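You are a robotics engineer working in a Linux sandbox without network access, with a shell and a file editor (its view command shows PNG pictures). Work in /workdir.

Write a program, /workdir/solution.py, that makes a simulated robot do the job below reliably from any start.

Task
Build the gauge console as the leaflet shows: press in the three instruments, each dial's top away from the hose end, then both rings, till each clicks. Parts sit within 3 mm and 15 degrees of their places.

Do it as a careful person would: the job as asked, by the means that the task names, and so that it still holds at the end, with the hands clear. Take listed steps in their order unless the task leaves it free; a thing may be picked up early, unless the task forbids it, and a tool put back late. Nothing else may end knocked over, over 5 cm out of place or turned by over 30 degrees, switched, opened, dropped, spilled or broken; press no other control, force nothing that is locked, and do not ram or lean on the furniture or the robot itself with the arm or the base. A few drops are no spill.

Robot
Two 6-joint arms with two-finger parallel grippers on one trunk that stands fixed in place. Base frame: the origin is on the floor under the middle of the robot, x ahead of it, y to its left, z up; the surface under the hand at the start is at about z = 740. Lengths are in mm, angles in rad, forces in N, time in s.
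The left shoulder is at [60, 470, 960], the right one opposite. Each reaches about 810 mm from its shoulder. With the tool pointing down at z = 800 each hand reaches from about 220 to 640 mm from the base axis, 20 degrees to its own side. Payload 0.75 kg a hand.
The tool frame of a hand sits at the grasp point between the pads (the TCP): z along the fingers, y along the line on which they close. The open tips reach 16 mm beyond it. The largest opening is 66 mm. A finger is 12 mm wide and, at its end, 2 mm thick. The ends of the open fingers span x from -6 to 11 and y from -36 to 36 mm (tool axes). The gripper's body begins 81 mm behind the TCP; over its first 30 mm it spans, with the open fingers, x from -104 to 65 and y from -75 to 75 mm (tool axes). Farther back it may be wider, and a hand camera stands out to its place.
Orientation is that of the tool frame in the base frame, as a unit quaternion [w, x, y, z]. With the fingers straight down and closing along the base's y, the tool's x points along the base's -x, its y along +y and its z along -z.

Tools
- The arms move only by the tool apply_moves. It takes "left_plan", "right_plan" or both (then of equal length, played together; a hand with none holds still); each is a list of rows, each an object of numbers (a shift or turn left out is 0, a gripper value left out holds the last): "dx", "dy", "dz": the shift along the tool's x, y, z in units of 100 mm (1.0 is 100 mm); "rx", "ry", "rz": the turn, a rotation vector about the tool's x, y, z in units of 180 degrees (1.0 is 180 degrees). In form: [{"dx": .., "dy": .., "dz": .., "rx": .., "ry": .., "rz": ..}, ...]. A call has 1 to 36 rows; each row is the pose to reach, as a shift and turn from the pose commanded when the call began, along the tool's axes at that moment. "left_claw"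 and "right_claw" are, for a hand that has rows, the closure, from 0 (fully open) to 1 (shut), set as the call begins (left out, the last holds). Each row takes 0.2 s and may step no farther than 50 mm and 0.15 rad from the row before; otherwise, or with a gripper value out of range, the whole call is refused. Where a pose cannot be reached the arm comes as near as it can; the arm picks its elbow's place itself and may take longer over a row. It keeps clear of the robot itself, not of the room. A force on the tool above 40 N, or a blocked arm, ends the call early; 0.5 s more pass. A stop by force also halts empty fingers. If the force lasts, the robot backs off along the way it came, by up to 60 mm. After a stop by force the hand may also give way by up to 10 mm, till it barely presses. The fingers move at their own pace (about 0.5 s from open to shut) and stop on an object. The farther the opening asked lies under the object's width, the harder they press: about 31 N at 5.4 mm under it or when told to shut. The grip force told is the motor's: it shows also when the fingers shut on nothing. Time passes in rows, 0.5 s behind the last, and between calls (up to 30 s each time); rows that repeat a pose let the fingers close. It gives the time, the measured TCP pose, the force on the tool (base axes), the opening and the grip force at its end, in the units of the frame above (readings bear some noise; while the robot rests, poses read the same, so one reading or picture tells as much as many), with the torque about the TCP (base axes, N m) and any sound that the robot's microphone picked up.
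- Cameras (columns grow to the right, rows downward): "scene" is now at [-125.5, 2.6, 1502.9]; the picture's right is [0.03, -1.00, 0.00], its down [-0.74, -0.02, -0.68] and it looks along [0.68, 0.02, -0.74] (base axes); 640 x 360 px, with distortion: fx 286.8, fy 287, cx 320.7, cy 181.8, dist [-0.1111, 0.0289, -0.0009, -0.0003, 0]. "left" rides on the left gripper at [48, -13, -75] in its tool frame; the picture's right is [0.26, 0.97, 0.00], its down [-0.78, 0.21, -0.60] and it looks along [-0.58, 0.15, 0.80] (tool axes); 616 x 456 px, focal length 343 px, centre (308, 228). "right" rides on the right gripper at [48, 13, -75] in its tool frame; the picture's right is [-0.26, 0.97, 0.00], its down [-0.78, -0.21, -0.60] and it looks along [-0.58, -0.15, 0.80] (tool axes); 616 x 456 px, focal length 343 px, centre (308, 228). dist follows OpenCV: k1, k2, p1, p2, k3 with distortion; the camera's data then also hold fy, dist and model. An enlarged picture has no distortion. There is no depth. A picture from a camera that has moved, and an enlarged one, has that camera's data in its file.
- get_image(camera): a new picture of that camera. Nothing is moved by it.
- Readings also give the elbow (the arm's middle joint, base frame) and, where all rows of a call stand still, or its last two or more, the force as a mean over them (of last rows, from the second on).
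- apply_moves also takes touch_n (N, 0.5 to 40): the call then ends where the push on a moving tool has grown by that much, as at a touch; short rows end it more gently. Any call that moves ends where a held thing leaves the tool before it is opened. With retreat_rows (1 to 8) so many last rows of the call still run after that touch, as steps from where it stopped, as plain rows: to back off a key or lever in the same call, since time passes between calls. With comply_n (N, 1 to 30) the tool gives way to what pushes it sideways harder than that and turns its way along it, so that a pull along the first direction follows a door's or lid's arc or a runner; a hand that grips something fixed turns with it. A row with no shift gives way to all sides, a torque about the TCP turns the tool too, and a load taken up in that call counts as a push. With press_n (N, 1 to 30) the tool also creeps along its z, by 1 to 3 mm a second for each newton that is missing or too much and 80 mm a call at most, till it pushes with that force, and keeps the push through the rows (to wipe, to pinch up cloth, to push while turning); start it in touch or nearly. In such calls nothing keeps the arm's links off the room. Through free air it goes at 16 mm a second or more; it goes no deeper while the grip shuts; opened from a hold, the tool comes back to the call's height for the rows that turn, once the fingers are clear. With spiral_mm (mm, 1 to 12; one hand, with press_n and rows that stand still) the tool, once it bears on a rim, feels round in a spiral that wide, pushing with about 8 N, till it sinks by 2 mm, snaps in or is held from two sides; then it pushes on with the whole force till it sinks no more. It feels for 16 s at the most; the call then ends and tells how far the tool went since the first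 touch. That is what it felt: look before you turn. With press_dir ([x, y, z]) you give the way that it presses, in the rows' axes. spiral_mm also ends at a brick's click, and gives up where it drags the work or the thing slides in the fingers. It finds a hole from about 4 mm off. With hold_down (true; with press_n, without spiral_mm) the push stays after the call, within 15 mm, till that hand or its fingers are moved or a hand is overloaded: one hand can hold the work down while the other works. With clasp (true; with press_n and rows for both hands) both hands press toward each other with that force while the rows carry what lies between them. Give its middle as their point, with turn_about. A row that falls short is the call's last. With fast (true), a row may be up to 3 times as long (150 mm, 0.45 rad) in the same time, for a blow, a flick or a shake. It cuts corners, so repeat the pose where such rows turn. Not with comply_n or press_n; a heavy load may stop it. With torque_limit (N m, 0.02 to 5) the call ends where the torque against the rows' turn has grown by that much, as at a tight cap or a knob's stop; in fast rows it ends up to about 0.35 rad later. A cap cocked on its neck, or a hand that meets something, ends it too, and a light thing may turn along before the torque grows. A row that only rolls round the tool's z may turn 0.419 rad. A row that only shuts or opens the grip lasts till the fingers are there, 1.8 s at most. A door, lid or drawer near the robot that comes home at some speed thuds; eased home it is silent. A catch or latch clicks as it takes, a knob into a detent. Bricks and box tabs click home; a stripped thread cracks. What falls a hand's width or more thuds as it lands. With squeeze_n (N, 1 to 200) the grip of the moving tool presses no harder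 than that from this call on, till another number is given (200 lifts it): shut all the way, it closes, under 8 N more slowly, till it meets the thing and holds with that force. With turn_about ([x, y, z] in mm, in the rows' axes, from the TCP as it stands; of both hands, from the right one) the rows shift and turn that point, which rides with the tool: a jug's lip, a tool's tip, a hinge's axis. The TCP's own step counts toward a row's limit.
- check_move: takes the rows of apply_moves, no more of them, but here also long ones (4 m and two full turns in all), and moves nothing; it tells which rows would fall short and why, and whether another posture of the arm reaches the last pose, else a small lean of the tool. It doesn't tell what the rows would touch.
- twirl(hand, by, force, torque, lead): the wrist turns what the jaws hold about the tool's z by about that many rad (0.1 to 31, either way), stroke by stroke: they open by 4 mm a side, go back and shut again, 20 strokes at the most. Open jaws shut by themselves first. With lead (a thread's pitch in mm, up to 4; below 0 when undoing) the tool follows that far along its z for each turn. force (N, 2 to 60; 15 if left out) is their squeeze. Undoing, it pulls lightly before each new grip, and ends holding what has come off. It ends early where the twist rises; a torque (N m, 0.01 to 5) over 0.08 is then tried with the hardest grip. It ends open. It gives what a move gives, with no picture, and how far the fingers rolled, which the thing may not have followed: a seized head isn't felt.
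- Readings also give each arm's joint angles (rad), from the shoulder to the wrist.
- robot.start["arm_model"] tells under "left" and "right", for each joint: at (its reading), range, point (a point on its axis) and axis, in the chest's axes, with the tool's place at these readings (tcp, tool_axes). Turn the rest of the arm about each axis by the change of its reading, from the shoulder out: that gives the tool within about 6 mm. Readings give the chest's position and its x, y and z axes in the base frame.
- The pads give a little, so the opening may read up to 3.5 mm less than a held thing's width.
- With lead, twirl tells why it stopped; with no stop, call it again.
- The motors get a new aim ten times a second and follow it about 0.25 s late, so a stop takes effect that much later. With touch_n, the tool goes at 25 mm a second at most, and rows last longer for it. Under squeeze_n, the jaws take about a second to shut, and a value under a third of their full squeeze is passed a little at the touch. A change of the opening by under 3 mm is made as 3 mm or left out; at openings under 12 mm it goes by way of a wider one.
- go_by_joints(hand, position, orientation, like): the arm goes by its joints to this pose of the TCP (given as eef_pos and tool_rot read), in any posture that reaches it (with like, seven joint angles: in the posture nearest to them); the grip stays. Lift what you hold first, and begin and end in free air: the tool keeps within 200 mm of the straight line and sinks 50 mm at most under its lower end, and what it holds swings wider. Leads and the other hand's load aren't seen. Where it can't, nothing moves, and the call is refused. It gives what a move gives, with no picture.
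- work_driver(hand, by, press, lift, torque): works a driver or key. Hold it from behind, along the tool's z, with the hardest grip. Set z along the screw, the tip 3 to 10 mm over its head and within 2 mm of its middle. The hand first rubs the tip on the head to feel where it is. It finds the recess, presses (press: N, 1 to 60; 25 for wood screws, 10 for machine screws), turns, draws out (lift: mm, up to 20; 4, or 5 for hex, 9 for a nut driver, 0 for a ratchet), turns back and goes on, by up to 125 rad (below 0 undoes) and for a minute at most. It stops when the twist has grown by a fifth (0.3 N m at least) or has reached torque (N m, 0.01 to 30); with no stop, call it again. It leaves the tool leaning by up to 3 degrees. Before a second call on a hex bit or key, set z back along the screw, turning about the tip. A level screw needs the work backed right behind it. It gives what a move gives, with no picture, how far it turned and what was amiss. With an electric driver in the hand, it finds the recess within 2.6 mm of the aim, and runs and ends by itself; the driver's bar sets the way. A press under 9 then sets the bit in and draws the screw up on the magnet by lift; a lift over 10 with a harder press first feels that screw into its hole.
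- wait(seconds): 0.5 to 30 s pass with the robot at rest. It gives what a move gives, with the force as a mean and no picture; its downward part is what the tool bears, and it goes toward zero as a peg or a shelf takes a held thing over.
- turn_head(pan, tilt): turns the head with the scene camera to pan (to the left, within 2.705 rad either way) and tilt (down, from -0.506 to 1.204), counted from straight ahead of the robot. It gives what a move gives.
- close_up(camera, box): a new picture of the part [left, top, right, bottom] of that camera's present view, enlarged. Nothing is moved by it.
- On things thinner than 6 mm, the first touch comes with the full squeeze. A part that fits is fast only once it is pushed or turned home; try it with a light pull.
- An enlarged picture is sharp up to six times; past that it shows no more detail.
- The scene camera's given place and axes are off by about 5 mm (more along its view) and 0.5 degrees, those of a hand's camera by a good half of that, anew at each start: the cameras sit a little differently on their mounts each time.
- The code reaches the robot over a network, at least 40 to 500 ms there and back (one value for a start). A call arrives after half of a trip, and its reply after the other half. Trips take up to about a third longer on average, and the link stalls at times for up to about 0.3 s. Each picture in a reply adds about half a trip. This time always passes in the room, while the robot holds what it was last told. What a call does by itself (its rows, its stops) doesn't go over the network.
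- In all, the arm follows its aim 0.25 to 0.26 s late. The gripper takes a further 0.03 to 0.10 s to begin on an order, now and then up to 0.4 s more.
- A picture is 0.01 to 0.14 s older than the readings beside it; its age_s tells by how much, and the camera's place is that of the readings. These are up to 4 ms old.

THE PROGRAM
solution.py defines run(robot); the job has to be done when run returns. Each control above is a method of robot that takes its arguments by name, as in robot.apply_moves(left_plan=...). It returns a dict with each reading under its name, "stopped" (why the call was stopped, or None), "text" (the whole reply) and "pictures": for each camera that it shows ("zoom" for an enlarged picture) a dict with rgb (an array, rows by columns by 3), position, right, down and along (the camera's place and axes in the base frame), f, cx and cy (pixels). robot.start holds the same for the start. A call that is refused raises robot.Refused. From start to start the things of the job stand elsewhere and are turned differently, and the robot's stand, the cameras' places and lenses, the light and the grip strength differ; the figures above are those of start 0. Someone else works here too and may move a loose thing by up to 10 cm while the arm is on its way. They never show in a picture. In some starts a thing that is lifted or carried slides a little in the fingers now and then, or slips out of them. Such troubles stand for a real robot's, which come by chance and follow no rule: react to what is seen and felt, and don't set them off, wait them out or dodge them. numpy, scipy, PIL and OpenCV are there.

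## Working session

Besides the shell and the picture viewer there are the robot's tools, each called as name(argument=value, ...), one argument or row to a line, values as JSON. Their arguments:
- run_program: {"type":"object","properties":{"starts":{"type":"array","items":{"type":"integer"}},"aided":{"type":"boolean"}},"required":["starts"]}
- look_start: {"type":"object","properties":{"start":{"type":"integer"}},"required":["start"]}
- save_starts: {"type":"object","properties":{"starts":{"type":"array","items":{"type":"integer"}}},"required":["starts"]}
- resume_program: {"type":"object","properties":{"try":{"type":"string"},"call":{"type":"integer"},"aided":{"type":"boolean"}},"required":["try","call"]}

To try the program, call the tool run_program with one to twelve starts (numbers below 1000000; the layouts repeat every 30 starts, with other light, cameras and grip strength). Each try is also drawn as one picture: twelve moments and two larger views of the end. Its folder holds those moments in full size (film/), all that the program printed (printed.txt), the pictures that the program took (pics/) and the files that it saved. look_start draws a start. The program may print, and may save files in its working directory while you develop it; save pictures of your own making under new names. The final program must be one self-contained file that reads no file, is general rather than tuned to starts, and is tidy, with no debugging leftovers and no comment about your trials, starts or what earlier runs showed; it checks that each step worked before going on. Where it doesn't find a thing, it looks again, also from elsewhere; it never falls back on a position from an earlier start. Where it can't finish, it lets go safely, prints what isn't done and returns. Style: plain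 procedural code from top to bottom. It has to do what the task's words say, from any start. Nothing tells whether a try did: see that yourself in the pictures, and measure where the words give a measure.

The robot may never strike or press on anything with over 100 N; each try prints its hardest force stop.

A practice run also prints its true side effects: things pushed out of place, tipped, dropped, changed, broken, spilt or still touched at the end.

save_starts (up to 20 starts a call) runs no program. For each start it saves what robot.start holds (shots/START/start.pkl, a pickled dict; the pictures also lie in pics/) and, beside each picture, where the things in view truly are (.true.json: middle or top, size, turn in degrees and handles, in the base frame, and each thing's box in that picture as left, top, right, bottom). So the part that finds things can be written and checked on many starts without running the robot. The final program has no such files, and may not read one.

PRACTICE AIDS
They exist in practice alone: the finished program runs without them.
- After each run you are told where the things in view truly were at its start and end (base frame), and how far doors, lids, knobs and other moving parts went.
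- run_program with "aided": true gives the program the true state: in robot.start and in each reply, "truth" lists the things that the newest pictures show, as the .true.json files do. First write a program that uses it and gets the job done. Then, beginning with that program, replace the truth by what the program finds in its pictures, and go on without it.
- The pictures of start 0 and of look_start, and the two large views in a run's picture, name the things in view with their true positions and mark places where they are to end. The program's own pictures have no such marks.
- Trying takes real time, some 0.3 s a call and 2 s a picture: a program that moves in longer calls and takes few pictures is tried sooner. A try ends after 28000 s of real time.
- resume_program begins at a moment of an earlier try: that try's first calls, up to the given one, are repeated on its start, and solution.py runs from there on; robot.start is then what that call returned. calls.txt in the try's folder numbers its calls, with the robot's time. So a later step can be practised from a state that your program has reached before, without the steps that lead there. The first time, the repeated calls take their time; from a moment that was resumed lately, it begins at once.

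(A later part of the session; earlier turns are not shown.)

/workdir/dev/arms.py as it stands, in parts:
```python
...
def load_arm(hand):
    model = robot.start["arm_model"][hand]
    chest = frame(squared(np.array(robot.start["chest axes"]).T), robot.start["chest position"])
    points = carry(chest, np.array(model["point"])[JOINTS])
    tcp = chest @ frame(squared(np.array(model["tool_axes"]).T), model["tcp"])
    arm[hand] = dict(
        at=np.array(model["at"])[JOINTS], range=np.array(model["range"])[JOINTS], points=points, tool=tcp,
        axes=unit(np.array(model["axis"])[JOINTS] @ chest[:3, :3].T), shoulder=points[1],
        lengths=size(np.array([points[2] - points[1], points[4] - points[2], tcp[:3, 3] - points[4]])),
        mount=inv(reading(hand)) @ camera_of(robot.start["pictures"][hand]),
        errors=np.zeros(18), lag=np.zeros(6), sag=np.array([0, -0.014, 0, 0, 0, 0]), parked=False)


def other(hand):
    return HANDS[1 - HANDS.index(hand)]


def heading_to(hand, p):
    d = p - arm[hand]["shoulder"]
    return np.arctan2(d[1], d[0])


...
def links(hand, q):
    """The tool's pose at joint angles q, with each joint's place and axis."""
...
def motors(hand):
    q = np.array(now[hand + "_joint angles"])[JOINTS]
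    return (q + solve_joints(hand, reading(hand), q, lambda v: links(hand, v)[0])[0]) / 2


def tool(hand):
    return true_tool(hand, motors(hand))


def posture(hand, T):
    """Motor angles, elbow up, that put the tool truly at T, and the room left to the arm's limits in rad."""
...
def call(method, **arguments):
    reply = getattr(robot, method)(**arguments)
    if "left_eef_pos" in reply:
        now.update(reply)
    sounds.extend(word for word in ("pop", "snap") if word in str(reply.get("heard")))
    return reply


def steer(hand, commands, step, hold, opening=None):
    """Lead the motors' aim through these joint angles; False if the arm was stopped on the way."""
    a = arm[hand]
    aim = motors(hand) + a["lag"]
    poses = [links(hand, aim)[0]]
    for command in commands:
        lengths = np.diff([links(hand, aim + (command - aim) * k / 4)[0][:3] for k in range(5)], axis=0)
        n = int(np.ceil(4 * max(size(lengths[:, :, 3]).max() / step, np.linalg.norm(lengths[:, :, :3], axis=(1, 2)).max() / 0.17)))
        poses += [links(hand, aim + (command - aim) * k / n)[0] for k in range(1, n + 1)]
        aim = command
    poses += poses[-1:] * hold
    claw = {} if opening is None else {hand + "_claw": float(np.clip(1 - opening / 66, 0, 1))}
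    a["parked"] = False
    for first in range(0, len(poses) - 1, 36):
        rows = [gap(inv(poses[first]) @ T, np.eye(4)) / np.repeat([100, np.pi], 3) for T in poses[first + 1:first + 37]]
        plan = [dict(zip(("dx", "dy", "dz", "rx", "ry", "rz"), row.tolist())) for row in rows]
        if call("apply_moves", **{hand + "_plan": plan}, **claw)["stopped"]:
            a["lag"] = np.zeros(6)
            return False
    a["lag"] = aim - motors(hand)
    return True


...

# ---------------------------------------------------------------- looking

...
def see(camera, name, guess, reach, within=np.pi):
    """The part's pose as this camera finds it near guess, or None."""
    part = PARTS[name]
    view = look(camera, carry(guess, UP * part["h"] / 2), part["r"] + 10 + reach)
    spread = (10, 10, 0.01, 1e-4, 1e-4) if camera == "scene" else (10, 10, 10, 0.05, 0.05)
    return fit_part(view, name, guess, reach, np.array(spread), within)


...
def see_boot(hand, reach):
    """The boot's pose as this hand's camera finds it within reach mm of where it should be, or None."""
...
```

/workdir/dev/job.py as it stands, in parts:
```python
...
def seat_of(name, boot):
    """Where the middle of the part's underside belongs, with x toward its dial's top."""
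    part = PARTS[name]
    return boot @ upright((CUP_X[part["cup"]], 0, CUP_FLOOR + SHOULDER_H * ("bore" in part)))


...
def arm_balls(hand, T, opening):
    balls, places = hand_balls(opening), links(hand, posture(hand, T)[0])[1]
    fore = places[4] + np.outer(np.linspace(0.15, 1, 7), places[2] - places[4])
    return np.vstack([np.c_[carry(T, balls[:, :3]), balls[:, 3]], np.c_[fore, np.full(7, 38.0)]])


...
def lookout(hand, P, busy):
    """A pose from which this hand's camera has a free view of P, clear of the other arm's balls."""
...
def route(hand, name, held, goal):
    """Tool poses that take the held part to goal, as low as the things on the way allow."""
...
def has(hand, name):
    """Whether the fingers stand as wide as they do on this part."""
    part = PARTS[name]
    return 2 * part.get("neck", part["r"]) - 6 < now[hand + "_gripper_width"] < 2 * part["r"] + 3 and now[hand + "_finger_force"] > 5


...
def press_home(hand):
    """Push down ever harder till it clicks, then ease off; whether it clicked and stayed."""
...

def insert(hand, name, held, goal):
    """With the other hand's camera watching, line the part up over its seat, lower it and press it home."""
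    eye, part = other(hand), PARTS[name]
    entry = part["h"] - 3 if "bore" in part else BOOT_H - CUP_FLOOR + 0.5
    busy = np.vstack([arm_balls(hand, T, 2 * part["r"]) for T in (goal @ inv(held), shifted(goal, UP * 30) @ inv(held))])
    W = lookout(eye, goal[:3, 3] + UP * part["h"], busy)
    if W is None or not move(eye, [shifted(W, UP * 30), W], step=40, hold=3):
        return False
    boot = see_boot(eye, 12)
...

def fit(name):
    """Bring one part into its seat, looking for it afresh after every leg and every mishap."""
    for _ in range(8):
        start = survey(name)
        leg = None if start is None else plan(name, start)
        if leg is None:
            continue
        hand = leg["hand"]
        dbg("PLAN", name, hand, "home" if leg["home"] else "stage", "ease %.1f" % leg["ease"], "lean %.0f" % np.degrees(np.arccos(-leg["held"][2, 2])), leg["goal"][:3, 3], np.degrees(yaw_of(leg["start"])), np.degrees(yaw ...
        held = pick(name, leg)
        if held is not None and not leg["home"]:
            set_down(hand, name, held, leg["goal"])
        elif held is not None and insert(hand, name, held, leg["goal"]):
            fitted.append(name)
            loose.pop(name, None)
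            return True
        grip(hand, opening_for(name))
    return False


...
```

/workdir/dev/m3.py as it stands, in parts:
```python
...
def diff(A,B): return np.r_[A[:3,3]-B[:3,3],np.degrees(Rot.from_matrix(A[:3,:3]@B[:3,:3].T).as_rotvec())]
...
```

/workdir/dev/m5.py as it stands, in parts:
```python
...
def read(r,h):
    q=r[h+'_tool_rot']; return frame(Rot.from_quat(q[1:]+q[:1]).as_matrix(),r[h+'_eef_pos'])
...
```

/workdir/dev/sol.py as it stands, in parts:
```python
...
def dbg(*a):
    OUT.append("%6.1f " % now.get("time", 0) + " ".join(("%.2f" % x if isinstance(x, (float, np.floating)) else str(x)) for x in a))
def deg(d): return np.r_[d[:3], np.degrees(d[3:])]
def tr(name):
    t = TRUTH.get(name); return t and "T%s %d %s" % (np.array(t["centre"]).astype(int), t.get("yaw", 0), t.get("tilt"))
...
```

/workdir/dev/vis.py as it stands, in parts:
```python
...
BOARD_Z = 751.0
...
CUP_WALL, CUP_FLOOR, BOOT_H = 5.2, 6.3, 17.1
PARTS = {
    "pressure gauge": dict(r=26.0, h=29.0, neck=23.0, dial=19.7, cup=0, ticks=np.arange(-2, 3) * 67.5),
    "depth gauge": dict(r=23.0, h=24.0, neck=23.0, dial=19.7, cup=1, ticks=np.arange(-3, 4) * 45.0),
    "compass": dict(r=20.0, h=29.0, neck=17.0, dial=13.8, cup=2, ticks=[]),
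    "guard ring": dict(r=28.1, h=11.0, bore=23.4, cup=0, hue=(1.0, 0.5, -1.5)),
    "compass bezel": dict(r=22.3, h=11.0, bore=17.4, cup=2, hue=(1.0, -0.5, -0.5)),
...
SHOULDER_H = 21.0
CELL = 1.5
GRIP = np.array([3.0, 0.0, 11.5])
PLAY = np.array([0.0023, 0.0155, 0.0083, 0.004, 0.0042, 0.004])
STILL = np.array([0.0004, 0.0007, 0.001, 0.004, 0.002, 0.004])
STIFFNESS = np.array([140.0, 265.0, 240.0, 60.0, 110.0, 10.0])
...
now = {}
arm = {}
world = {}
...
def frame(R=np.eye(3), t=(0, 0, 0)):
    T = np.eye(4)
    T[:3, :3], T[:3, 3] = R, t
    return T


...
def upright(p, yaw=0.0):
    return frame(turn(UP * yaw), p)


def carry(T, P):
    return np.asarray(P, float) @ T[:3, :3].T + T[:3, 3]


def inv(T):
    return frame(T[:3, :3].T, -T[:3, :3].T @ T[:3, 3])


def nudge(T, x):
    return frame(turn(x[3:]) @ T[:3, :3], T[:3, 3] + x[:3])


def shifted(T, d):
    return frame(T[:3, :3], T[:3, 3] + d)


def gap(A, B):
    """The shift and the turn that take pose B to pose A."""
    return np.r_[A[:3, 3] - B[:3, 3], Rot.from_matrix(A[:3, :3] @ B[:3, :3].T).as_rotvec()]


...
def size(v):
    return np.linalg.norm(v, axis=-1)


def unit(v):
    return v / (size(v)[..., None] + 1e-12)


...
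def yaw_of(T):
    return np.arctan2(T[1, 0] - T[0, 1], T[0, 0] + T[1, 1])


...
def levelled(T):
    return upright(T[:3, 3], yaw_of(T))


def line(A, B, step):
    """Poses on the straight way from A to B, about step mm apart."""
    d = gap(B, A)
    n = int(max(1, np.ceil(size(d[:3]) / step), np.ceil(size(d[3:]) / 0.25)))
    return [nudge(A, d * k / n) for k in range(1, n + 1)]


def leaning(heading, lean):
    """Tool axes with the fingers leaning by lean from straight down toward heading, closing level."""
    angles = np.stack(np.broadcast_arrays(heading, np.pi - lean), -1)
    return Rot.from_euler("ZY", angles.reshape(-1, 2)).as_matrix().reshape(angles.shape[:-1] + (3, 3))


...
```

```bash
cd /workdir/dev; cat > m7.py <<'EOF'
import pickle, numpy as np
np.set_printoptions(precision=1, suppress=True, linewidth=220)
for s in (1,2):
    d = pickle.load(open(f"../runs/014_start{s}/log.pkl","rb"))
    L=d["log"]
    n=len(L)
    firstR=[i for i,(m,a,r) in enumerate(L) if "right_plan" in a][0]
    for i in [0,1,2,3,4,10,40,firstR-1,firstR,firstR+1,firstR+2,firstR+10,n-1]:
        m,a,r=L[i]
        print(i,m,a.get("hand") or [k for k in a][0], r["time"], "R", r["right_eef_pos"], r["right_joint angles"], "L", r["left_eef_pos"])
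    print(L[0][1], L[0][2]["text"][:300])
EOF
python3 m7.py
```

```text
0 go_by_joints right 1.6 R [368.6, -338.4, 942.9] [0.403, -0.042, 0.0, 2.023, 0.0, 1.093, -0.002] L [326.8, 133.4, 1053.9]
1 go_by_joints left 3.2 R [368.6, -338.5, 942.6] [0.403, -0.042, 0.0, 2.026, 0.0, 1.089, -0.003] L [369.7, 338.5, 942.6]
2 apply_moves left_plan 6.6 R [368.4, -338.8, 942.6] [0.401, -0.044, 0.0, 2.026, 0.0, 1.089, -0.003] L [552.5, 98.2, 889.3]
3 apply_moves left_plan 8.6 R [368.3, -338.8, 942.6] [0.401, -0.044, 0.0, 2.028, 0.0, 1.087, -0.003] L [498.8, 192.8, 838.0]
4 apply_moves left_plan 9.6 R [368.3, -338.8, 942.6] [0.401, -0.044, 0.0, 2.028, 0.0, 1.087, -0.003] L [498.7, 193.0, 838.0]
10 apply_moves left_plan 21.0 R [367.9, -338.9, 942.9] [0.401, -0.047, 0.0, 2.03, 0.002, 1.087, -0.003] L [510.5, 134.3, 851.5]
40 apply_moves left_plan 76.6 R [368.1, -338.7, 944.7] [0.401, -0.054, 0.0, 2.032, 0.002, 1.084, -0.003] L [595.3, 25.8, 845.4]
83 apply_moves left_plan 147.0 R [368.1, -338.7, 945.2] [0.401, -0.054, 0.0, 2.032, 0.002, 1.084, -0.003] L [371.7, 336.6, 935.1]
84 apply_moves right_plan 149.8 R [530.2, -151.4, 839.2] [0.518, 0.686, 0.0, 1.332, 0.3, 0.834, -0.749] L [371.2, 336.9, 935.0]
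85 apply_moves right_plan 152.4 R [473.4, -169.7, 846.2] [0.705, 0.539, 0.0, 1.553, -0.264, 0.84, 0.794] L [370.8, 337.1, 935.0]
86 apply_moves right_plan 153.3 R [473.3, -169.8, 846.3] [0.705, 0.539, 0.0, 1.555, -0.265, 0.84, 0.794] L [370.6, 337.2, 934.9]
94 apply_moves right_plan 167.5 R [610.7, -171.8, 875.8] [0.581, 0.7, 0.0, 1.271, -0.476, 0.625, 0.747] L [369.9, 337.7, 935.1]
165 apply_moves right_plan 293.8 R [367.0, -339.1, 936.7] [0.403, -0.026, 0.0, 2.028, 0.0, 1.091, -0.005] L [369.7, 338.3, 937.3]
{'hand': 'right', 'position': [370.0, -338.328, 950.0], 'orientation': [np.float64(0.048975451398834954), np.float64(-0.19915524108880284), np.float64(0.9786926343780633), np.float64(0.00996606849602601)]} time: 1.6
left_eef_pos: [326.8, 133.4, 1053.9]
left_tool_rot: [-0.005, 0.002, 1.0, 0.006]
left_contact_force: [0.3, -0.4, -0.3]
left_moment: [-0.04, 0.0, 0.01]
left_gripper_width: 65.9
left_finger_force: 0.1
left_joint angles: [0.901, 0.255, 0.0, 1.253, 0.002, 1.649, 0.895]
left_elbow: [143.0, 364.9
0 go_by_joints right 1.7 R [368.6, -337.7, 943.0] [0.405, -0.044, 0.0, 2.028, -0.002, 1.086, 0.003] L [331.0, 122.5, 985.1]
1 go_by_joints left 3.4 R [368.2, -337.9, 942.6] [0.405, -0.045, 0.0, 2.03, -0.002, 1.084, 0.003] L [369.1, 337.6, 942.3]
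2 apply_moves left_plan 6.1 R [367.9, -338.1, 942.3] [0.405, -0.045, 0.0, 2.032, -0.002, 1.084, 0.003] L [515.5, 141.7, 891.8]
3 apply_moves left_plan 8.1 R [367.8, -338.2, 942.4] [0.405, -0.045, 0.0, 2.032, -0.002, 1.084, 0.003] L [619.4, 153.8, 882.7]
4 apply_moves left_plan 9.2 R [367.7, -338.2, 942.4] [0.405, -0.047, 0.0, 2.032, -0.002, 1.084, 0.003] L [619.8, 153.7, 882.6]
10 apply_moves left_plan 18.9 R [367.5, -338.5, 942.8] [0.405, -0.049, 0.0, 2.033, -0.002, 1.082, 0.003] L [562.2, 13.1, 845.6]
40 apply_moves left_plan 85.6 R [367.6, -338.7, 944.6] [0.405, -0.056, 0.0, 2.035, -0.002, 1.08, 0.003] L [599.2, 23.6, 854.2]
84 apply_moves left_plan 170.2 R [367.6, -339.0, 944.8] [0.405, -0.056, 0.0, 2.035, -0.002, 1.08, 0.003] L [367.3, 335.7, 934.7]
85 apply_moves right_plan 173.7 R [595.2, -131.2, 867.7] [0.609, 0.766, 0.0, 1.129, -0.211, 0.744, 0.382] L [366.7, 335.9, 934.9]
86 apply_moves right_plan 176.3 R [530.0, -109.8, 863.0] [0.613, 0.838, 0.0, 0.929, 0.131, 1.203, -0.574] L [366.5, 336.1, 934.9]
87 apply_moves right_plan 177.4 R [530.0, -109.7, 863.0] [0.613, 0.838, 0.0, 0.929, 0.131, 1.204, -0.574] L [366.4, 336.2, 935.0]
95 apply_moves right_plan 192.7 R [468.9, -78.5, 853.3] [0.745, 0.731, 0.0, 1.157, 0.061, 1.07, -0.215] L [366.0, 337.1, 935.5]
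166 apply_moves right_plan 335.8 R [369.0, -334.6, 936.7] [0.414, -0.019, 0.0, 2.019, 0.0, 1.089, 0.012] L [366.0, 337.8, 937.7]
{'hand': 'right', 'position': [370.0, -338.4, 950.0], 'orientation': [np.float64(0.04897564827788605), np.float64(-0.19913590610045037), np.float64(0.9786965686772207), np.float64(0.009965100940177433)]} time: 1.7
left_eef_pos: [331.0, 122.5, 985.1]
left_tool_rot: [-0.005, 0.002, 1.0, 0.007]
left_contact_force: [0.7, -0.4, 0.3]
left_moment: [-0.04, -0.1, 0.01]
left_gripper_width: 66.0
left_finger_force: 0.0
left_joint angles: [0.909, 0.305, 0.0, 1.41, 0.0, 1.443, 0.904]
left_elbow: [150.0, 353.9, 12
```

```bash
cd /workdir/dev; cp arms.py arms_v1.py; cp job.py job_v1.py; python3 - <<'EOF'
import re
s = open("arms.py").read()
s = s.replace('''        errors=np.zeros(18), lag=np.zeros(6), sag=np.array([0, -0.014, 0, 0, 0, 0]), parked=False)
''','''        errors=np.zeros(18), parked=False)
    arm[hand]["aim"] = aim_for(hand, motors(hand), 0)
''')
a = s.index("def steer("); b = s.index("# ---------------------------------------------------------------- looking")
s = s[:a] + '''def aim_for(hand, q, way):
    """The motors' aim that brings the joints to q against the arm's weight, and against their friction that way."""
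    T, places, axes = links(hand, q)
    return q + (np.cross(T[:3, 3] - places, UP) * axes).sum(1) * SAG + way * PLAY


def steer(hand, aims, step, hold, opening=None):
    """Lead the motors' aim through these joint angles; False if the arm was stopped on the way."""
    a = arm[hand]
    poses = [links(hand, a["aim"])[0]]
    for last, aim in zip([a["aim"]] + aims, aims):
        lengths = np.diff([links(hand, last + (aim - last) * k / 4)[0][:3] for k in range(5)], axis=0)
        n = int(np.ceil(4 * max(size(lengths[:, :, 3]).max() / step, np.linalg.norm(lengths[:, :, :3], axis=(1, 2)).max() / 0.17)))
        poses += [links(hand, last + (aim - last) * k / n)[0] for k in range(1, n + 1)]
        a["aim"] = aim
    poses += poses[-1:] * hold
    claw = {} if opening is None else {hand + "_claw": float(np.clip(1 - opening / 66, 0, 1))}
    a["parked"] = False
    for first in range(0, len(poses) - 1, 36):
        rows = [gap(inv(poses[first]) @ T, np.eye(4)) / np.repeat([100, np.pi], 3) for T in poses[first + 1:first + 37]]
        plan = [dict(zip(("dx", "dy", "dz", "rx", "ry", "rz"), row.tolist())) for row in rows]
        if call("apply_moves", **{hand + "_plan": plan}, **claw)["stopped"]:
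            a["aim"] = aim_for(hand, motors(hand), 0)
            return False
    return True


def move(hand, targets, step=30.0, hold=1, opening=None):
    """Move through these true poses, taking up each joint's friction first; False if the arm did not get there."""
    q, aims = motors(hand), [arm[hand]["aim"]]
    for T in targets:
        goal, room = posture(hand, T)
        if room < 0:
            dbg("  UNREACHABLE", hand, T[:3, 3], goal, room)
            return False
        way = np.sign(goal - q) * (abs(goal - q) > STILL)
        if abs(aim_for(hand, q, way) - aims[-1]).max() > 0.012:
            aims.append(aim_for(hand, q, way))
        aims.append(aim_for(hand, goal, way))
        q = goal
    done = steer(hand, aims[1:], step, hold, opening)
    dbg("  mv", hand[0], "err", deg(gap(tool(hand), targets[-1])).round(1), "way", way.astype(int), "dq", (1e3 * (motors(hand) - q)).round().astype(int), "F", now[hand + "_contact_force"])
    return done


def bear(hand, force):
    """Shift the aim so that the hand pushes straight down with about this force, and not sideways."""
    T, places, axes = links(hand, motors(hand))
    lack = (UP * force - now[hand + "_contact_force"]) * [0.6, 0.6, 1.0]
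    change = np.cross(axes, carry(T, GRIP) - places) @ -lack / 1000 / STIFFNESS
    done = steer(hand, [arm[hand]["aim"] + change], 8.0, 2)
    dbg("  bear", force, now[hand + "_contact_force"], now[hand + "_moment"], now[hand + "_gripper_width"])
    return done


def grip(hand, opening):
    steer(hand, [], 1.0, 4, opening)


def rise(hand, by):
    return move(hand, line(tool(hand), shifted(tool(hand), UP * by), 20), step=15, hold=0)


def park(hand):
    """Take the empty hand up and to its own side, out of the head camera's view of the board."""
    a = arm[hand]
    if not a["parked"]:
        low = BOARD_Z + 90 - tool(hand)[2, 3]
        if low > 5:
            rise(hand, low)
        P = np.array([370, a["shoulder"][1] * 0.72, 950])
        q = posture(hand, frame(leaning(heading_to(hand, P), 0.1), P))[0]
        T = links(hand, q)[0]
        reply = call("go_by_joints", hand=hand, position=T[:3, 3].tolist(), like=np.insert(q, 2, 0).tolist(),
                     orientation=np.roll(Rot.from_matrix(T[:3, :3]).as_quat(), 1).tolist())
        a["aim"], a["parked"] = (aim_for(hand, motors(hand), 0), False) if reply["stopped"] else (q, True)


''' + s[b:]
open("arms.py","w").write(s)
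v = open("vis.py").read()
v = v.replace("PLAY = np.array([0.0023, 0.0155, 0.0083, 0.004, 0.0042, 0.004])", "SAG = np.array([0, 35, 25, 15, 15, 0]) / 1e6\nPLAY = np.array([0.0019, 0.0165, 0.0083, 0.004, 0.004, 0.004])")
open("vis.py","w").write(v)

j = open("job.py").read()
a = j.index("def insert("); b = j.index("def fit(")
j = j[:a] + '''def way_in(name, seat, held):
    """Poses of the part on its way into the seat: tipped, it hooks over the rim with its low edge, slides up to the wall and levels."""
    part = PARTS[name]
    ring = "bore" in part
    r, entry = (part["bore"], 8.0) if ring else (part["r"], BOOT_H - CUP_FLOOR)
    back = -unit((seat @ inv(held))[:3, 2] * [1, 1, 0])
    toward = -back if ring else back
    steps = ((-3.5, entry + 7, TIP), (-3.5, entry - 3, TIP), (2.5, entry - 6, TIP), (0.5, entry - 10, 0))
    return [nudge(seat, np.r_[toward * along + UP * height, np.cross(UP, back) * tip]) for along, height, tip in steps], entry


def insert(hand, name, held, goal):
    """With the other hand's camera watching, line the part up over its seat, lower it and press it home."""
    eye, part = other(hand), PARTS[name]
    busy = np.vstack([arm_balls(hand, T, 2 * part["r"]) for T in (goal @ inv(held), shifted(goal, UP * 30) @ inv(held))])
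    W = lookout(eye, goal[:3, 3] + UP * part["h"], busy)
    if W is None or not move(eye, [shifted(W, UP * 30), W], step=40, hold=3, opening=66):
        return False
    boot = see_boot(eye, 12)
    if boot is None:
        return False
    dbg("boot by watcher", deg(gap(boot, world["boot"])))
    seat = seat_of(name, boot)
    if "bore" in part:
        below = next(each for each in fitted if PARTS[each]["cup"] == part["cup"])
        seen = see(eye, below, seat_of(below, boot), 4, 0.5)
        dbg("below", deg(gap(seen, seat_of(below, boot))))
        seat = upright(carry(seen, UP * SHOULDER_H), yaw_of(goal))
    seat = levelled(seat)
    poses, entry = way_in(name, seat, held)
    path, entering = route(hand, name, held, shifted(poses[0], UP * 8)), False
    for _ in range(16):
        move(hand, path, step=20 if len(path) > 4 else 4, hold=2)
        seen = see(eye, name, tool(hand) @ held, 8, 0.5) if has(hand, name) else None
        if seen is None:
            return False
        off = gap(seen, poses[0])
        dbg("in" if entering else "at", "off", deg(gap(seen, seat) if entering else off), "model", gap(tool(hand) @ held, seen)[:3], tr(name))
        if entering and gap(seen, seat)[2] < entry - 3:
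            break
        held = inv(tool(hand)) @ seen
        entering = not entering and size(off[:2]) < 2 and size(off[3:5]) < 0.035 and abs(off[5]) < 0.08 and off[2] > -5
        path = [T @ inv(held) for T in (poses[1:] if entering else poses[:1])]
    else:
        return False
    clicked = press_home(hand)
    grip(hand, 2 * part["r"] + 14)
    rise(hand, 45)
    seen = see(eye, name, seat, 6, 0.5)
    dbg("seated", clicked, None if seen is None else deg(gap(seen, seat)), tr(name))
    return clicked


''' + j[b:]
open("job.py","w").write(j)
v = open("vis.py").read()
v = v.replace("CELL = 1.5\n", "CELL = 1.5\nTIP = 0.09\n")
open("vis.py","w").write(v)
EOF
sh mk.sh; cat mk.sh lg.sh; python3 -c "
import numpy as np
UP=np.array([0,0,1.]);back=np.array([-1.,0,0])
import cv2
R=cv2.Rodrigues(np.cross(UP,back)*0.1)[0];print(R@back)
# sag sign: lever used in fit = cross(p-place,-UP).axis/1000 * -35 mrad
"
```

```text
cd /workdir/dev; cat vis.py arms.py job.py "$@" dbg.py > ../solution.py; cp ../solution.py sol.py; python3 -c "import sol"
# usage: lg.sh RUN t0 t1 [exclude regex]
awk -v a=$2 -v b=$3 '$1>=a && $1<=b' /workdir/runs/$1*/dbg.txt | grep -v -E "${4:-XXXX}" | tr -s ' ' | sed 's/\[ /[/g; s/ \]/]/g' | cut -c1-200
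[-0.99500417  0.         -0.09983342]
```

run_program(
  starts=[1,4],
  aided=true,
)

```text
start 1: the program ran to its end; ended at 408 s after 292 calls; force stops 0; side effects: none; picture: runs/015_start1/film.png
truly, at the start (base frame, mm): pressure gauge capsule middle [530.0, 145.0, 765.0], turned -40.0 degrees; depth gauge capsule middle [510.0, -100.0, 763.0], turned -155.0 degrees; compass capsule middle [565.0, -175.0, 765.0], turned -60.0 degrees; gauge guard ring middle [590.0, 225.0, 756.0], turned 90.0 degrees; compass bezel middle [610.0, -95.0, 756.0], turned 90.0 degrees; console boot middle [560.0, 20.0, 760.0], turned -90.0 degrees; console job board middle [565.0, 20.0, 750.0], turned -90.0 degrees
truly, at the end (base frame, mm): pressure gauge capsule middle [525.0, 20.0, 772.0], turned -90.0 degrees; depth gauge capsule middle [583.0, 20.0, 769.0], turned -89.0 degrees; compass capsule middle [635.0, 20.0, 772.0], turned -90.0 degrees; gauge guard ring middle [525.0, 20.0, 785.0], turned 71.0 degrees; compass bezel middle [635.0, 20.0, 784.0], turned 97.0 degrees; blue hose middle [502.0, -405.0, 744.0]; red hose middle [502.0, -523.0, 744.0]; blue hose plug middle [607.0, -373.0, 747.0], turned -90.0 degrees; blue hose plug middle [607.0, -437.0, 747.0], turned -90.0 degrees; red hose plug middle [607.0, -491.0, 747.0], turned -90.0 degrees; red hose plug middle [607.0, -555.0, 747.0], turned -90.0 degrees; green hose middle [502.0, -641.0, 744.0]; green hose plug middle [607.0, -609.0, 747.0], turned -90.0 degrees; console boot middle [561.0, 20.0, 760.0], turned -90.0 degrees; console job board middle [564.0, 21.0, 750.0], turned -90.0 degrees
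The console is built.

start 4: the program ran to its end; ended at 384 s after 251 calls; force stops 0; side effects: none; picture: runs/015_start4/film.png
truly, at the start (base frame, mm): pressure gauge capsule middle [530.0, 145.0, 765.0], turned -40.0 degrees; depth gauge capsule middle [510.0, -100.0, 763.0], turned -155.0 degrees; compass capsule middle [565.0, -175.0, 765.0], turned -60.0 degrees; gauge guard ring middle [590.0, 225.0, 756.0], turned 90.0 degrees; compass bezel middle [610.0, -95.0, 756.0], turned 90.0 degrees; console boot middle [560.0, 20.0, 760.0], turned -90.0 degrees; blue hose middle [502.0, -405.0, 744.0]; console job board middle [565.0, 20.0, 750.0], turned -90.0 degrees; blue hose plug middle [607.0, -373.0, 747.0], turned -90.0 degrees; blue hose plug middle [607.0, -437.0, 747.0], turned -90.0 degrees; red hose middle [502.0, -523.0, 744.0]
truly, at the end (base frame, mm): pressure gauge capsule middle [526.0, 19.0, 772.0], turned -89.0 degrees; depth gauge capsule middle [584.0, 19.0, 769.0], turned -91.0 degrees; compass capsule middle [636.0, 20.0, 772.0], turned -92.0 degrees; gauge guard ring middle [526.0, 19.0, 785.0], turned 70.0 degrees; compass bezel middle [636.0, 20.0, 784.0], turned 99.0 degrees; blue hose middle [502.0, -405.0, 744.0]; red hose middle [502.0, -523.0, 744.0]; blue hose plug middle [607.0, -373.0, 747.0], turned -90.0 degrees; blue hose plug middle [607.0, -437.0, 747.0], turned -90.0 degrees; red hose plug middle [607.0, -491.0, 747.0], turned -90.0 degrees; red hose plug middle [607.0, -555.0, 747.0], turned -90.0 degrees; green hose middle [502.0, -641.0, 744.0]; green hose plug middle [607.0, -609.0, 747.0], turned -90.0 degrees; console boot middle [561.0, 19.0, 760.0], turned -89.0 degrees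; console job board middle [565.0, 20.0, 750.0], turned -90.0 degrees
The console is built.
```

```bash
cd /workdir/dev; sh lg.sh 015_start1 45 500 ' mv |bear' | cut -c1-170
```

```text
 45.3 sight right was off [0.15 -0.08 -0.02 -0.03 0.06 0.11] worst 0.99
 47.6 sight right was off [0.14 0.29 -0.11 -0.14 -0.01 0.1] worst 1.05
 47.6 errors [-0.21 -0. -0.12 -0.91 -0.71 2.47 0.11 -0.05 0.13] [2.72 -0.93 2.13 0.1 0.02 -0.09]
 51.4 spot pressure gauge [540. 140.55 751.] 0.78
 51.4 PLAN pressure gauge left home ease 15.8 lean 20 [534.5 14.55 757.3] 49.43 -0.22
 56.2 part [541.66 140.57 753.28] yaw 50 tilt 0.4 off [-3.44 -0.52 36.5] T[530 145 765] -40 0
 57.5 part [541.63 140.36 752.91] yaw 50 tilt 0.4 off [-1.05 0.7 10.67] T[530 145 765] -40 0
 59.0 part [542.1 140. 753.22] yaw 50 tilt 0.2 off [-2.32 2.38 -4.85] T[530 145 765] -40 0
 60.8 part [542.27 140.51 752.93] yaw 50 tilt 0.2 off [-1.77 1.37 -2.55] T[530 145 765] -40 0
 61.9 part [542.19 140.48 753.11] yaw 50 tilt 0.2 off [0.43 1.06 -0.75] T[530 145 765] -40 0
 63.6 width 50.80 29.10
 64.6 held [-0.34 -0.11 0.65 0.28 0.18 -0.01]
 64.6 watch -6.80 [11.17 68.24 270. 1.05 0.65]
 69.7 boot by watcher [-0.7 0.04 -0.26 -0.1 -0.05 -0.05]
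 73.2 at off [-1.94 2.32 6.61 -0.4 -0.18 0.27] model [0.93 -1.24 1.69] T[525 20 797] -90 6
 75.1 at off [-1.35 0.62 -2.37 0.22 0.28 0.37] model [-0.08 0.9 -0.7] T[525 19 787] -90 5
 80.5 in off [-0.84 -0.19 0.89 -0.16 0.18 0.21] model [-0.28 0.78 0.4] T[524 21 773] -90 0
 84.9 ! apply_moves None [] {'heard': 'snap'}
 91.6 seated True [-1.06 0.51 0.12 -0.31 0.01 0.3] T[524 21 772] -90 0
 97.1 spot depth gauge [520.5 -106.95 751.] 0.83
 97.1 PLAN depth gauge right home ease 10.1 lean 42 [592.5 14.33 757.3] -65.39 -0.22
 103.1 part [518.6 -105.76 752.16] yaw -65 tilt 0.2 off [-1.06 0.06 35.34] T[510 -100 763] -155 0
 104.4 part [518.56 -105.86 752.06] yaw -65 tilt 0.1 off [-0.79 -0.26 10.6] T[510 -100 763] -155 0
 106.0 part [518.7 -106.17 751.39] yaw -65 tilt 0.1 off [-1.32 -0.46 -4.1] T[510 -100 763] -155 0
 107.7 part [518.55 -106.15 751.1] yaw -65 tilt 0.0 off [-1.94 -1.61 -4.67] T[510 -100 763] -155 0
 109.0 part [518.75 -106.08 751.53] yaw -65 tilt 0.1 off [0.6 2.56 0.39] T[510 -100 763] -155 0
 110.2 part [519.05 -106.53 751.51] yaw -65 tilt 0.1 off [-1.33 -1.24 -3.81] T[510 -100 763] -155 0
 112.0 width 44.60 29.60
 112.8 held [0.19 -0.15 3.51 0.51 -0.49 -0.25]
 112.8 watch -15.67 [2.8 128.91 320. -0.79 0.65]
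 117.2 boot by watcher [-1.69 0.37 -0.17 0.4 -0.24 -0.84]
 121.7 at off [-0.15 -0.88 7.84 0.52 0.31 -0.61] model [1.09 1.53 0.56] T[583 22 795] -91 5
 126.9 in off [0.46 2.47 4.18 0.33 -0.28 -0.31] model [0.74 -3.57 -2.14] T[583 21 772] -91 0
 131.6 ! apply_moves None [] {'right hand out of reach, approached as far as the arm can': 'row 4 (row 4: joint 2 at its end (1 is at the shoulder); short by 7.0 mm and 0
 133.1 ! apply_moves None [] {'heard': 'pop'}
 133.9 ! apply_moves None [] {'right hand out of reach, approached as far as the arm can': 'row 1 (row 1: joint 2 at its end (1 is at the shoulder); short by 8.0 mm and 0
 136.0 ! apply_moves None [] {'right hand out of reach, approached as far as the arm can': 'row 1 (row 1: joint 2 at its end (1 is at the shoulder); short by 5.0 mm and 0
 146.4 seated False [-0.55 3.26 3.07 0.64 -0.02 0.79] T[582 20 770] -90 0
 152.0 spot depth gauge [600. 16.05 751.] 0.86
 152.0 PLAN depth gauge left home ease 13.2 lean 40 [592.5 14.33 757.3] 0.71 -0.22
 157.5 part [598.33 15.62 755.88] yaw -4 tilt 2.7 off [0.89 -0.6 34.44] T[582 20 770] -90 0
 164.3 spot depth gauge [600. 16.05 751.] 0.86
 164.3 PLAN depth gauge left home ease 13.2 lean 40 [592.5 14.33 757.3] 0.46 -0.22
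 169.9 part [598.26 15.59 756.2] yaw -4 tilt 2.6 off [0.9 0.35 33.02] T[582 20 770] -90 0
 171.4 part [597.98 15.13 758.04] yaw -4 tilt 1.9 off [0.84 1.21 10.23] T[582 20 770] -90 0
 173.2 part [597.45 14.98 758.25] yaw -3 tilt 1.2 off [1.25 1.11 0.14] T[582 20 770] -90 0
 175.0 width 44.30 28.80
 176.4 held [-4.92 1.53 1.52 -1.35 1.33 -2.5]
 176.4 watch -21.29 [-2.82 113.06 320. 0.79 0.65]
 180.9 boot by watcher [-2.29 0.25 -0.06 -0.2 0.14 0.75]
 186.7 at off [-0.66 0.1 5.62 -0.29 -3.63 5.81] model [1.03 -2.35 2.67] T[582 19 793] -83 10
 189.0 at off [-0.01 0.49 -1.59 -0.03 0.08 0.27] model [-0.25 0.38 -0.72] T[583 19 786] -89 6
 194.6 in off [1.06 -1.93 2.15 -0.57 -1.08 0.17] model [-0.19 3.38 -0.97] T[582 21 771] -89 1
 200.6 ! apply_moves None [] {'heard': 'snap'}
 208.1 seated True [0.21 -0.68 0.22 -0.24 0.1 0.94] T[582 21 769] -89 0
 213.2 spot compass [571.5 -180.45 751.] 0.69
 213.2 PLAN compass right stage ease 17.2 lean 10 [496.5 -122.95 751.] 29.51 -30.22
 219.7 part [572.99 -180.83 750.87] yaw 30 tilt 0.3 off [0.15 -1.86 37.15] T[565 -175 765] -60 0
 221.2 part [573.08 -181.18 751.47] yaw 30 tilt 0.4 off [-0.59 -1.16 9.91] T[565 -175 765] -60 0
 222.5 part [573.05 -181.38 751.18] yaw 30 tilt 0.6 off [-1.59 -1.45 -3.1] T[565 -175 765] -60 0
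 224.5 part [573.28 -181.28 751.49] yaw 30 tilt 0.6 off [0.5 -0.64 -1.18] T[565 -175 765] -60 0
 226.2 width 38.60 29.40
 227.2 held [0.42 0.37 0.81 -0.18 0.36 0.14]
 239.4 spot compass [496.5 -123.45 751.] 0.70
 239.4 PLAN compass left home ease 9.1 lean 48 [644.5 14.13 757.3] -30.47 -0.22
 245.2 part [494.17 -122.46 750.29] yaw -31 tilt 0.7 off [1.57 -1.05 40.25] T[487 -117 765] -120 0
 246.8 part [495.23 -123.42 750.85] yaw -31 tilt 0.6 off [-1.62 -0.13 11.9] T[487 -117 765] -120 0
 248.3 part [494.77 -122.97 750.98] yaw -31 tilt 0.7 off [2.16 -0.86 2.9] T[487 -117 765] -120 0
 249.9 part [494.47 -123.17 750.28] yaw -33 tilt 1.1 off [-0.88 -0.24 0.04] T[487 -117 765] -120 0
 251.6 width 38.30 28.70
 252.8 held [0.16 -0.82 0.94 0.76 2.17 -3.57]
 252.8 watch -12.88 [5.59 109.57 320. 0.79 0.65]
 257.2 boot by watcher [-1.45 0.08 -0.05 -0.18 -0.11 0.49]
 261.8 at off [-0.06 4.58 6.06 0.19 -1.86 5.01] model [1.98 -4.25 3.98] T[635 22 797] -86 7
 263.8 at off [0.54 -1.44 1.64 -0.44 -0.05 0.02] model [0.37 0.92 -0.5] T[636 16 793] -91 5
 268.7 in off [4.24 0.62 8.75 -0.35 -0.71 0.01] model [-0.86 -0.77 -0.1] T[637 18 782] -91 1
 272.1 at off [-0.1 0.41 -2.39 0.29 -0.01 -0.15] model [0.79 -0.28 0.44] T[636 17 789] -91 5
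 277.8 in off [1.66 -0.98 2.1 -0.33 -0.07 0.27] model [-0.33 3.34 -1.21] T[635 20 775] -90 0
 280.8 ! apply_moves None [] {'left hand out of reach, approached as far as the arm can': 'row 2 (row 2: joint 2 at its end (1 is at the shoulder); short by 7.0 mm and 0.
 281.9 ! apply_moves None [] {'left hand out of reach, approached as far as the arm can': 'row 3 (row 3: joint 2 at its end (1 is at the shoulder); short by 7.0 mm and 0.
 283.1 ! apply_moves None [] {'left hand out of reach, approached as far as the arm can': 'row 3 (row 3: joint 2 at its end (1 is at the shoulder); short by 8.0 mm and 0.
 284.3 ! apply_moves None [] {'left hand out of reach, approached as far as the arm can': 'row 3 (row 3: joint 2 at its end (1 is at the shoulder); short by 8.0 mm and 0.
 285.2 ! apply_moves None [] {'left hand out of reach, approached as far as the arm can': 'row 2 (row 2: joint 2 at its end (1 is at the shoulder); short by 8.0 mm and 0.
 292.6 seated True [-1.19 1.7 -0.76 -0.47 0.07 1.03] T[633 23 772] -90 0
 297.0 spot guard ring [594. 218.55 751.] 0.93
 297.0 PLAN guard ring left home ease 16.1 lean 22 [534.5 14.55 778.3] 17.78 -0.22
 301.5 part [602.49 219.95 752.94] yaw 18 tilt 0.7 off [-4.2 1.31 35.8] T[589 225 756] 90 0
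 303.1 part [602.52 219.43 753.01] yaw 18 tilt 0.5 off [-0.37 -0.83 11.64] T[589 225 756] 90 0
 304.6 part [602.61 219.85 753.77] yaw 18 tilt 0.3 off [0.93 -0.44 0.3] T[589 225 756] 90 0
 306.4 width 54.50 28.90
 307.7 held [-0.81 0.37 0.92 -0.3 0.2 -0.25]
 307.7 watch -8.47 [14.38 111.14 320. 1.05 0.65]
 312.9 boot by watcher [-2.4 1.59 0.57 0.76 -0.07 0.27]
 312.9 below [0.43 0.01 0.75 -1.12 0.07 1.33]
 318.0 at off [-3.6 1.82 8.32 -0.28 0.21 0.01] model [2.29 -2.59 2.07] T[518 24 810] 72 5
 320.0 at off [-0.46 1.96 -1.85 0.35 0.06 0.09] model [-0.05 -0.97 0.55] T[521 23 800] 72 5
 321.9 at off [1.1 -2.69 2.61 -0.54 -0.19 0.01] model [-0.02 1.31 -0.97] T[523 20 804] 72 5
 323.6 at off [0.25 0.47 -0.31 -0.09 0.14 0.1] model [-0.29 -0.07 -0.1] T[522 23 801] 72 5
 327.8 in off [1.16 -1.28 1.31 2.27 2.48 0.07] model [0.33 0.03 0.82] T[526 19 788] 72 4
 332.3 ! apply_moves None [] {'heard': 'snap, snap'}
 339.0 seated True [-0.3 2.24 -3.38 0.36 -0.02 -0.] T[524 20 785] 71 0
 343.8 spot compass bezel [615. -99.45 751.] 0.93
 343.8 PLAN compass bezel right stage ease 15.5 lean 26 [516.5 -102.95 751.] -6.22 -6.22
 350.3 part [618.78 -100.49 750.79] yaw -6 tilt 0.3 off [-0.67 0.91 40.96] T[609 -94 756] 90 0
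 351.7 part [618.65 -100.61 751.01] yaw -6 tilt 0.5 off [-0.59 -0.44 11.5] T[609 -94 756] 90 0
 353.0 part [618.46 -100.52 751.23] yaw -6 tilt 0.4 off [1.71 1.2 1.7] T[609 -94 756] 90 0
 354.8 width 43.50 28.90
 356.2 held [-1.84 -1.81 -1.1 -0.22 0.22 -0.14]
 367.2 spot compass bezel [514.5 -103.95 751.] 0.92
 367.2 PLAN compass bezel left home ease 12.3 lean 48 [644.5 14.13 778.3] -6.22 -0.22
 373.0 part [515.95 -103.33 750.81] yaw -6 tilt 0.5 off [2.28 -2.13 44.53] T[508 -98 756] 90 0
 374.6 part [516.36 -103.58 751.46] yaw -6 tilt 0.6 off [-1.07 -0.84 11.52] T[508 -98 756] 90 0
 376.0 part [516.7 -103.12 751.45] yaw -6 tilt 0.7 off [-0.43 -0.98 0.67] T[508 -98 756] 90 0
 377.7 width 43.20 29.30
 379.1 held [-0.63 0.31 0.06 0.8 0.71 -0.3]
 379.1 watch -11.93 [6.54 109.57 320. 0.79 0.65]
 383.6 boot by watcher [-1.56 -0.52 -0.4 -0.03 -0.1 0.69]
 383.6 below [-0. 0.36 -0.47 -0.46 0.2 1.23]
 388.1 at off [0.34 -0.33 9.31 -0.85 -1.03 0.02] model [1.69 -0.2 2.05] T[631 24 808] 96 6
 391.4 in off [0.89 -1.69 2.53 0.44 0.22 -0.12] model [-0.2 -0.22 -0.78] T[636 20 785] 96 1
 396.1 ! apply_moves None [] {'heard': 'snap'}
 403.6 seated True [0.42 -0.05 -0.2 0.02 -0.07 0.] T[635 20 784] 97 0
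 408.2 cpu 26.06
```

View /workdir/runs/015_start1/film.png

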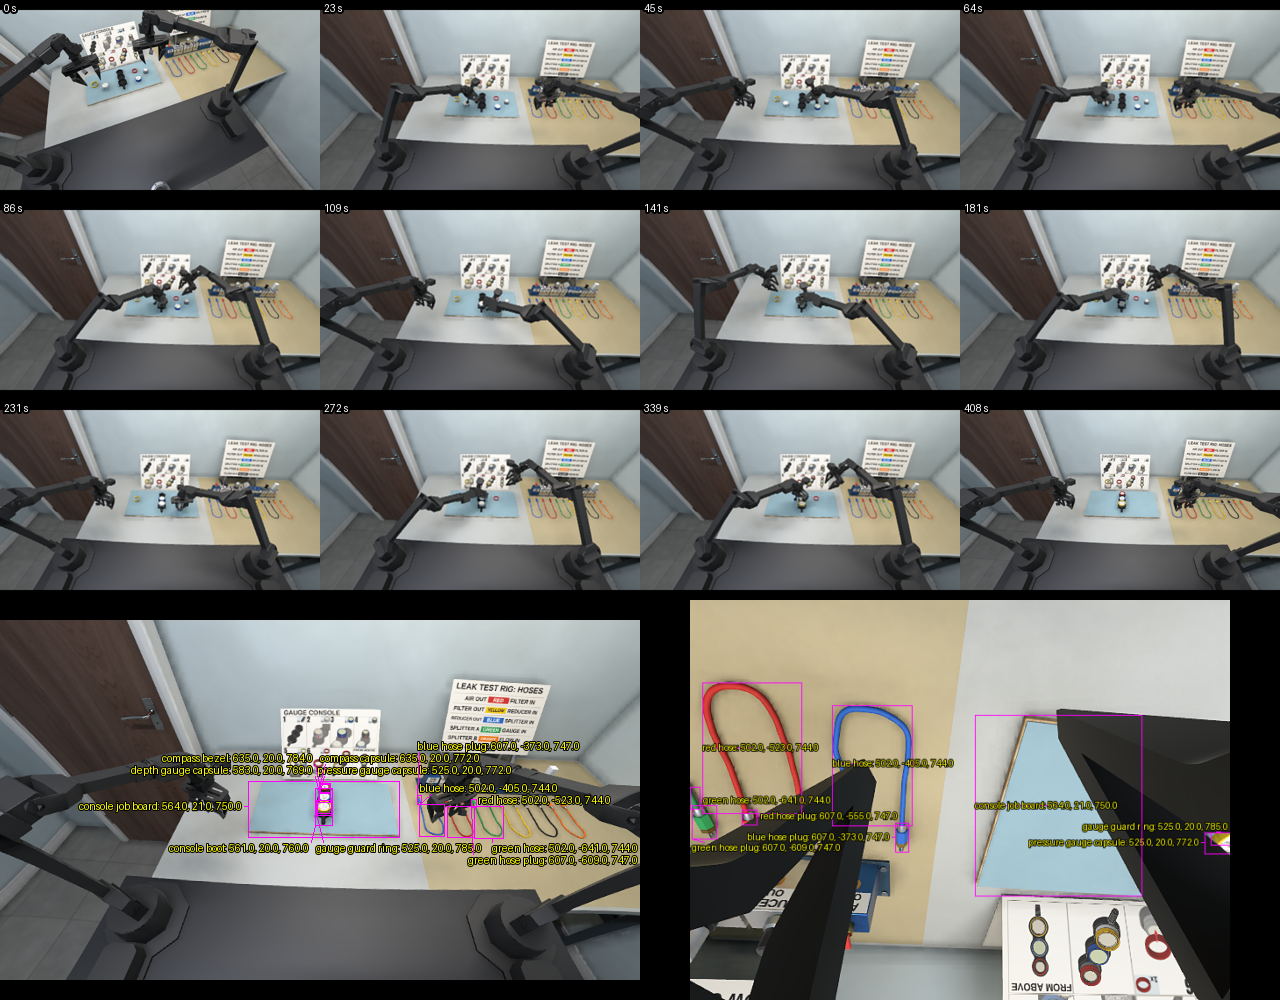

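```bash
cd /workdir/dev; awk '$1>=126 && $1<=147' ../runs/015_start1/dbg.txt | tr -s ' ' | cut -c1-330; awk '$1>=277 && $1<=293' ../runs/015_start1/dbg.txt | tr -s ' ' | sed 's/left hand out of reach, approached as far as the arm can//' | cut -c1-200; python3 - <<'EOF'
import pickle, numpy as np
np.set_printoptions(precision=3, suppress=True, linewidth=220)
d = pickle.load(open("../runs/015_start1/log.pkl","rb"))
print(d["arm"]["right"]["range"].T)
for m,a,r in d["log"]:
    if m=="apply_moves" and 126<r["time"]<141: print(r["time"], r["right_joint angles"], r["right_eef_pos"], r["right_elbow"])
EOF
```

```text
 126.9 mv r err [ 1.6 -0.9 1.2 0. -0.1 -0.2] way [-1 1 -1 1 1 -1] dq [-2 1 -5 -1 4 1] F [-4.8, -5.2, 2.4]
 126.9 in off [ 0.46 2.47 4.18 0.33 -0.28 -0.31] model [ 0.74 -3.57 -2.14] T[583 21 772] -91 0
 128.8 bear 10 [3.4, 3.1, 11.8] [0.09, 0.14, -0.04] 44.60
 130.2 bear 16 [0.9, 0.6, 12.4] [0.21, -0.13, 0.03] 44.60
 131.6 ! apply_moves None [] {'right hand out of reach, approached as far as the arm can': 'row 4 (row 4: joint 2 at its end (1 is at the shoulder); short by 7.0 mm and 0.017 rad)'}
 131.6 bear 21 [4.0, 3.6, 17.2] [0.28, -0.11, 0.02] 44.60
 133.1 ! apply_moves None [] {'heard': 'pop'}
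 133.1 bear 25 [10.3, 12.0, 23.1] [0.15, -0.19, 0.0] 44.60
 133.9 ! apply_moves None [] {'right hand out of reach, approached as far as the arm can': 'row 1 (row 1: joint 2 at its end (1 is at the shoulder); short by 8.0 mm and 0.0 rad)'}
 133.9 bear 29 [9.7, 9.8, 23.5] [0.22, -0.19, 0.01] 44.60
 135.3 bear 32 [14.1, 13.8, 28.7] [0.02, -0.04, -0.13] 44.60
 136.0 ! apply_moves None [] {'right hand out of reach, approached as far as the arm can': 'row 1 (row 1: joint 2 at its end (1 is at the shoulder); short by 5.0 mm and 0.0 rad)'}
 136.0 bear 34 [15.3, 15.3, 29.7] [0.06, -0.01, -0.16] 44.60
 137.2 bear 35 [8.9, 6.6, 30.3] [-0.06, -0.07, -0.04] 44.60
 139.8 bear 12 [-1.5, -1.4, 12.5] [-0.05, 0.15, 0.0] 44.60
 141.4 bear 5 [-2.2, -1.8, 6.8] [-0.13, 0.17, 0.02] 44.60
 146.4 mv r err [-1.1 -5.8 16. 0.2 -0.6 -0.3] way [ 0 -1 -1 1 1 -1] dq [ -3 -57 64 -18 -14 17] F [0.5, 1.3, -1.5]
 146.4 seated False [-0.55 3.26 3.07 0.64 -0.02 0.79] T[582 20 770] -90 0
 277.8 mv l err [1.9 2.1 0.1 0.1 0.1 0. ] way [-1 1 -1 1 1 -1] dq [ -5 1 -3 9 2 -12] F [-4.7, 5.2, 1.7]
 277.8 in off [ 1.66 -0.98 2.1 -0.33 -0.07 0.27] model [-0.33 3.34 -1.21] T[635 20 775] -90 0
 279.8 bear 10 [6.8, -6.0, 9.5] [-0.04, -0.05, 0.05] 38.30
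 280.8 ! apply_moves None [] {'': 'row 2 (row 2: joint 2 at its end (1 is at the shoulder); short by 7.0 mm and 0.017 rad)'}
 280.8 bear 16 [5.3, -4.1, 11.6] [-0.08, -0.16, 0.0] 38.30
 281.9 ! apply_moves None [] {'': 'row 3 (row 3: joint 2 at its end (1 is at the shoulder); short by 7.0 mm and 0.017 rad)'}
 281.9 bear 21 [13.4, -10.2, 12.2] [-0.3, -0.39, -0.04] 38.30
 283.1 ! apply_moves None [] {'': 'row 3 (row 3: joint 2 at its end (1 is at the shoulder); short by 8.0 mm and 0.017 rad)'}
 283.1 bear 25 [18.0, -14.8, 13.7] [-0.23, -0.36, -0.07] 38.30
 284.3 ! apply_moves None [] {'': 'row 3 (row 3: joint 2 at its end (1 is at the shoulder); short by 8.0 mm and 0.017 rad)'}
 284.3 bear 29 [23.3, -19.5, 17.7] [-0.31, -0.3, 0.02] 38.30
 285.2 ! apply_moves None [] {'': 'row 2 (row 2: joint 2 at its end (1 is at the shoulder); short by 8.0 mm and 0.017 rad)', 'heard': 'snap'}
 285.2 bear 32 [20.2, -17.5, 22.8] [0.11, -0.37, 0.28] 38.30
 287.6 bear 12 [15.9, -13.8, 4.5] [-0.04, -0.23, 0.21] 38.30
 292.6 mv l err [-2.1 0.8 66.4 -3.1 -4.7 -0.6] way [ 0 -1 1 1 1 -1] dq [ 2 -149 118 -89 -59 79] F [3.9, -4.9, -1.7]
 292.6 seated True [-1.19 1.7 -0.76 -0.47 0.07 1.03] T[633 23 772] -90 0
[[-3.054 -1.815  0.035 -3.054 -1.833 -3.054]
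 [ 3.054  1.222  3.107  3.054  2.199  3.054]]
126.9 [0.827, 1.189, 0.0, 0.658, -0.463, 0.674, 0.644] [580.5, 14.4, 784.5] [263.1, -248.9, 1016.0]
128.8 [0.827, 1.197, 0.0, 0.653, -0.457, 0.677, 0.648] [580.3, 14.2, 781.4] [263.9, -248.0, 1014.1]
130.2 [0.827, 1.192, 0.0, 0.66, -0.461, 0.67, 0.653] [580.3, 14.1, 781.5] [264.1, -249.1, 1014.8]
131.6 [0.826, 1.182, 0.0, 0.684, -0.464, 0.649, 0.661] [580.3, 13.2, 781.6] [263.9, -248.9, 1019.0]
133.1 [0.826, 1.171, 0.0, 0.712, -0.483, 0.623, 0.682] [580.1, 12.3, 780.8] [263.0, -250.1, 1022.1]
133.9 [0.826, 1.171, 0.0, 0.714, -0.483, 0.623, 0.682] [580.0, 12.3, 780.8] [263.0, -250.1, 1022.1]
135.3 [0.824, 1.164, 0.0, 0.731, -0.489, 0.607, 0.686] [579.9, 11.8, 780.7] [262.9, -251.1, 1024.0]
136.0 [0.824, 1.164, 0.0, 0.731, -0.489, 0.607, 0.684] [579.8, 11.9, 780.7] [262.9, -251.1, 1024.0]
137.2 [0.822, 1.159, 0.0, 0.744, -0.49, 0.595, 0.684] [579.8, 11.8, 780.6] [263.0, -251.0, 1025.1]
139.8 [0.824, 1.159, 0.0, 0.738, -0.489, 0.599, 0.675] [579.6, 12.6, 781.6] [263.0, -251.0, 1025.1]
```

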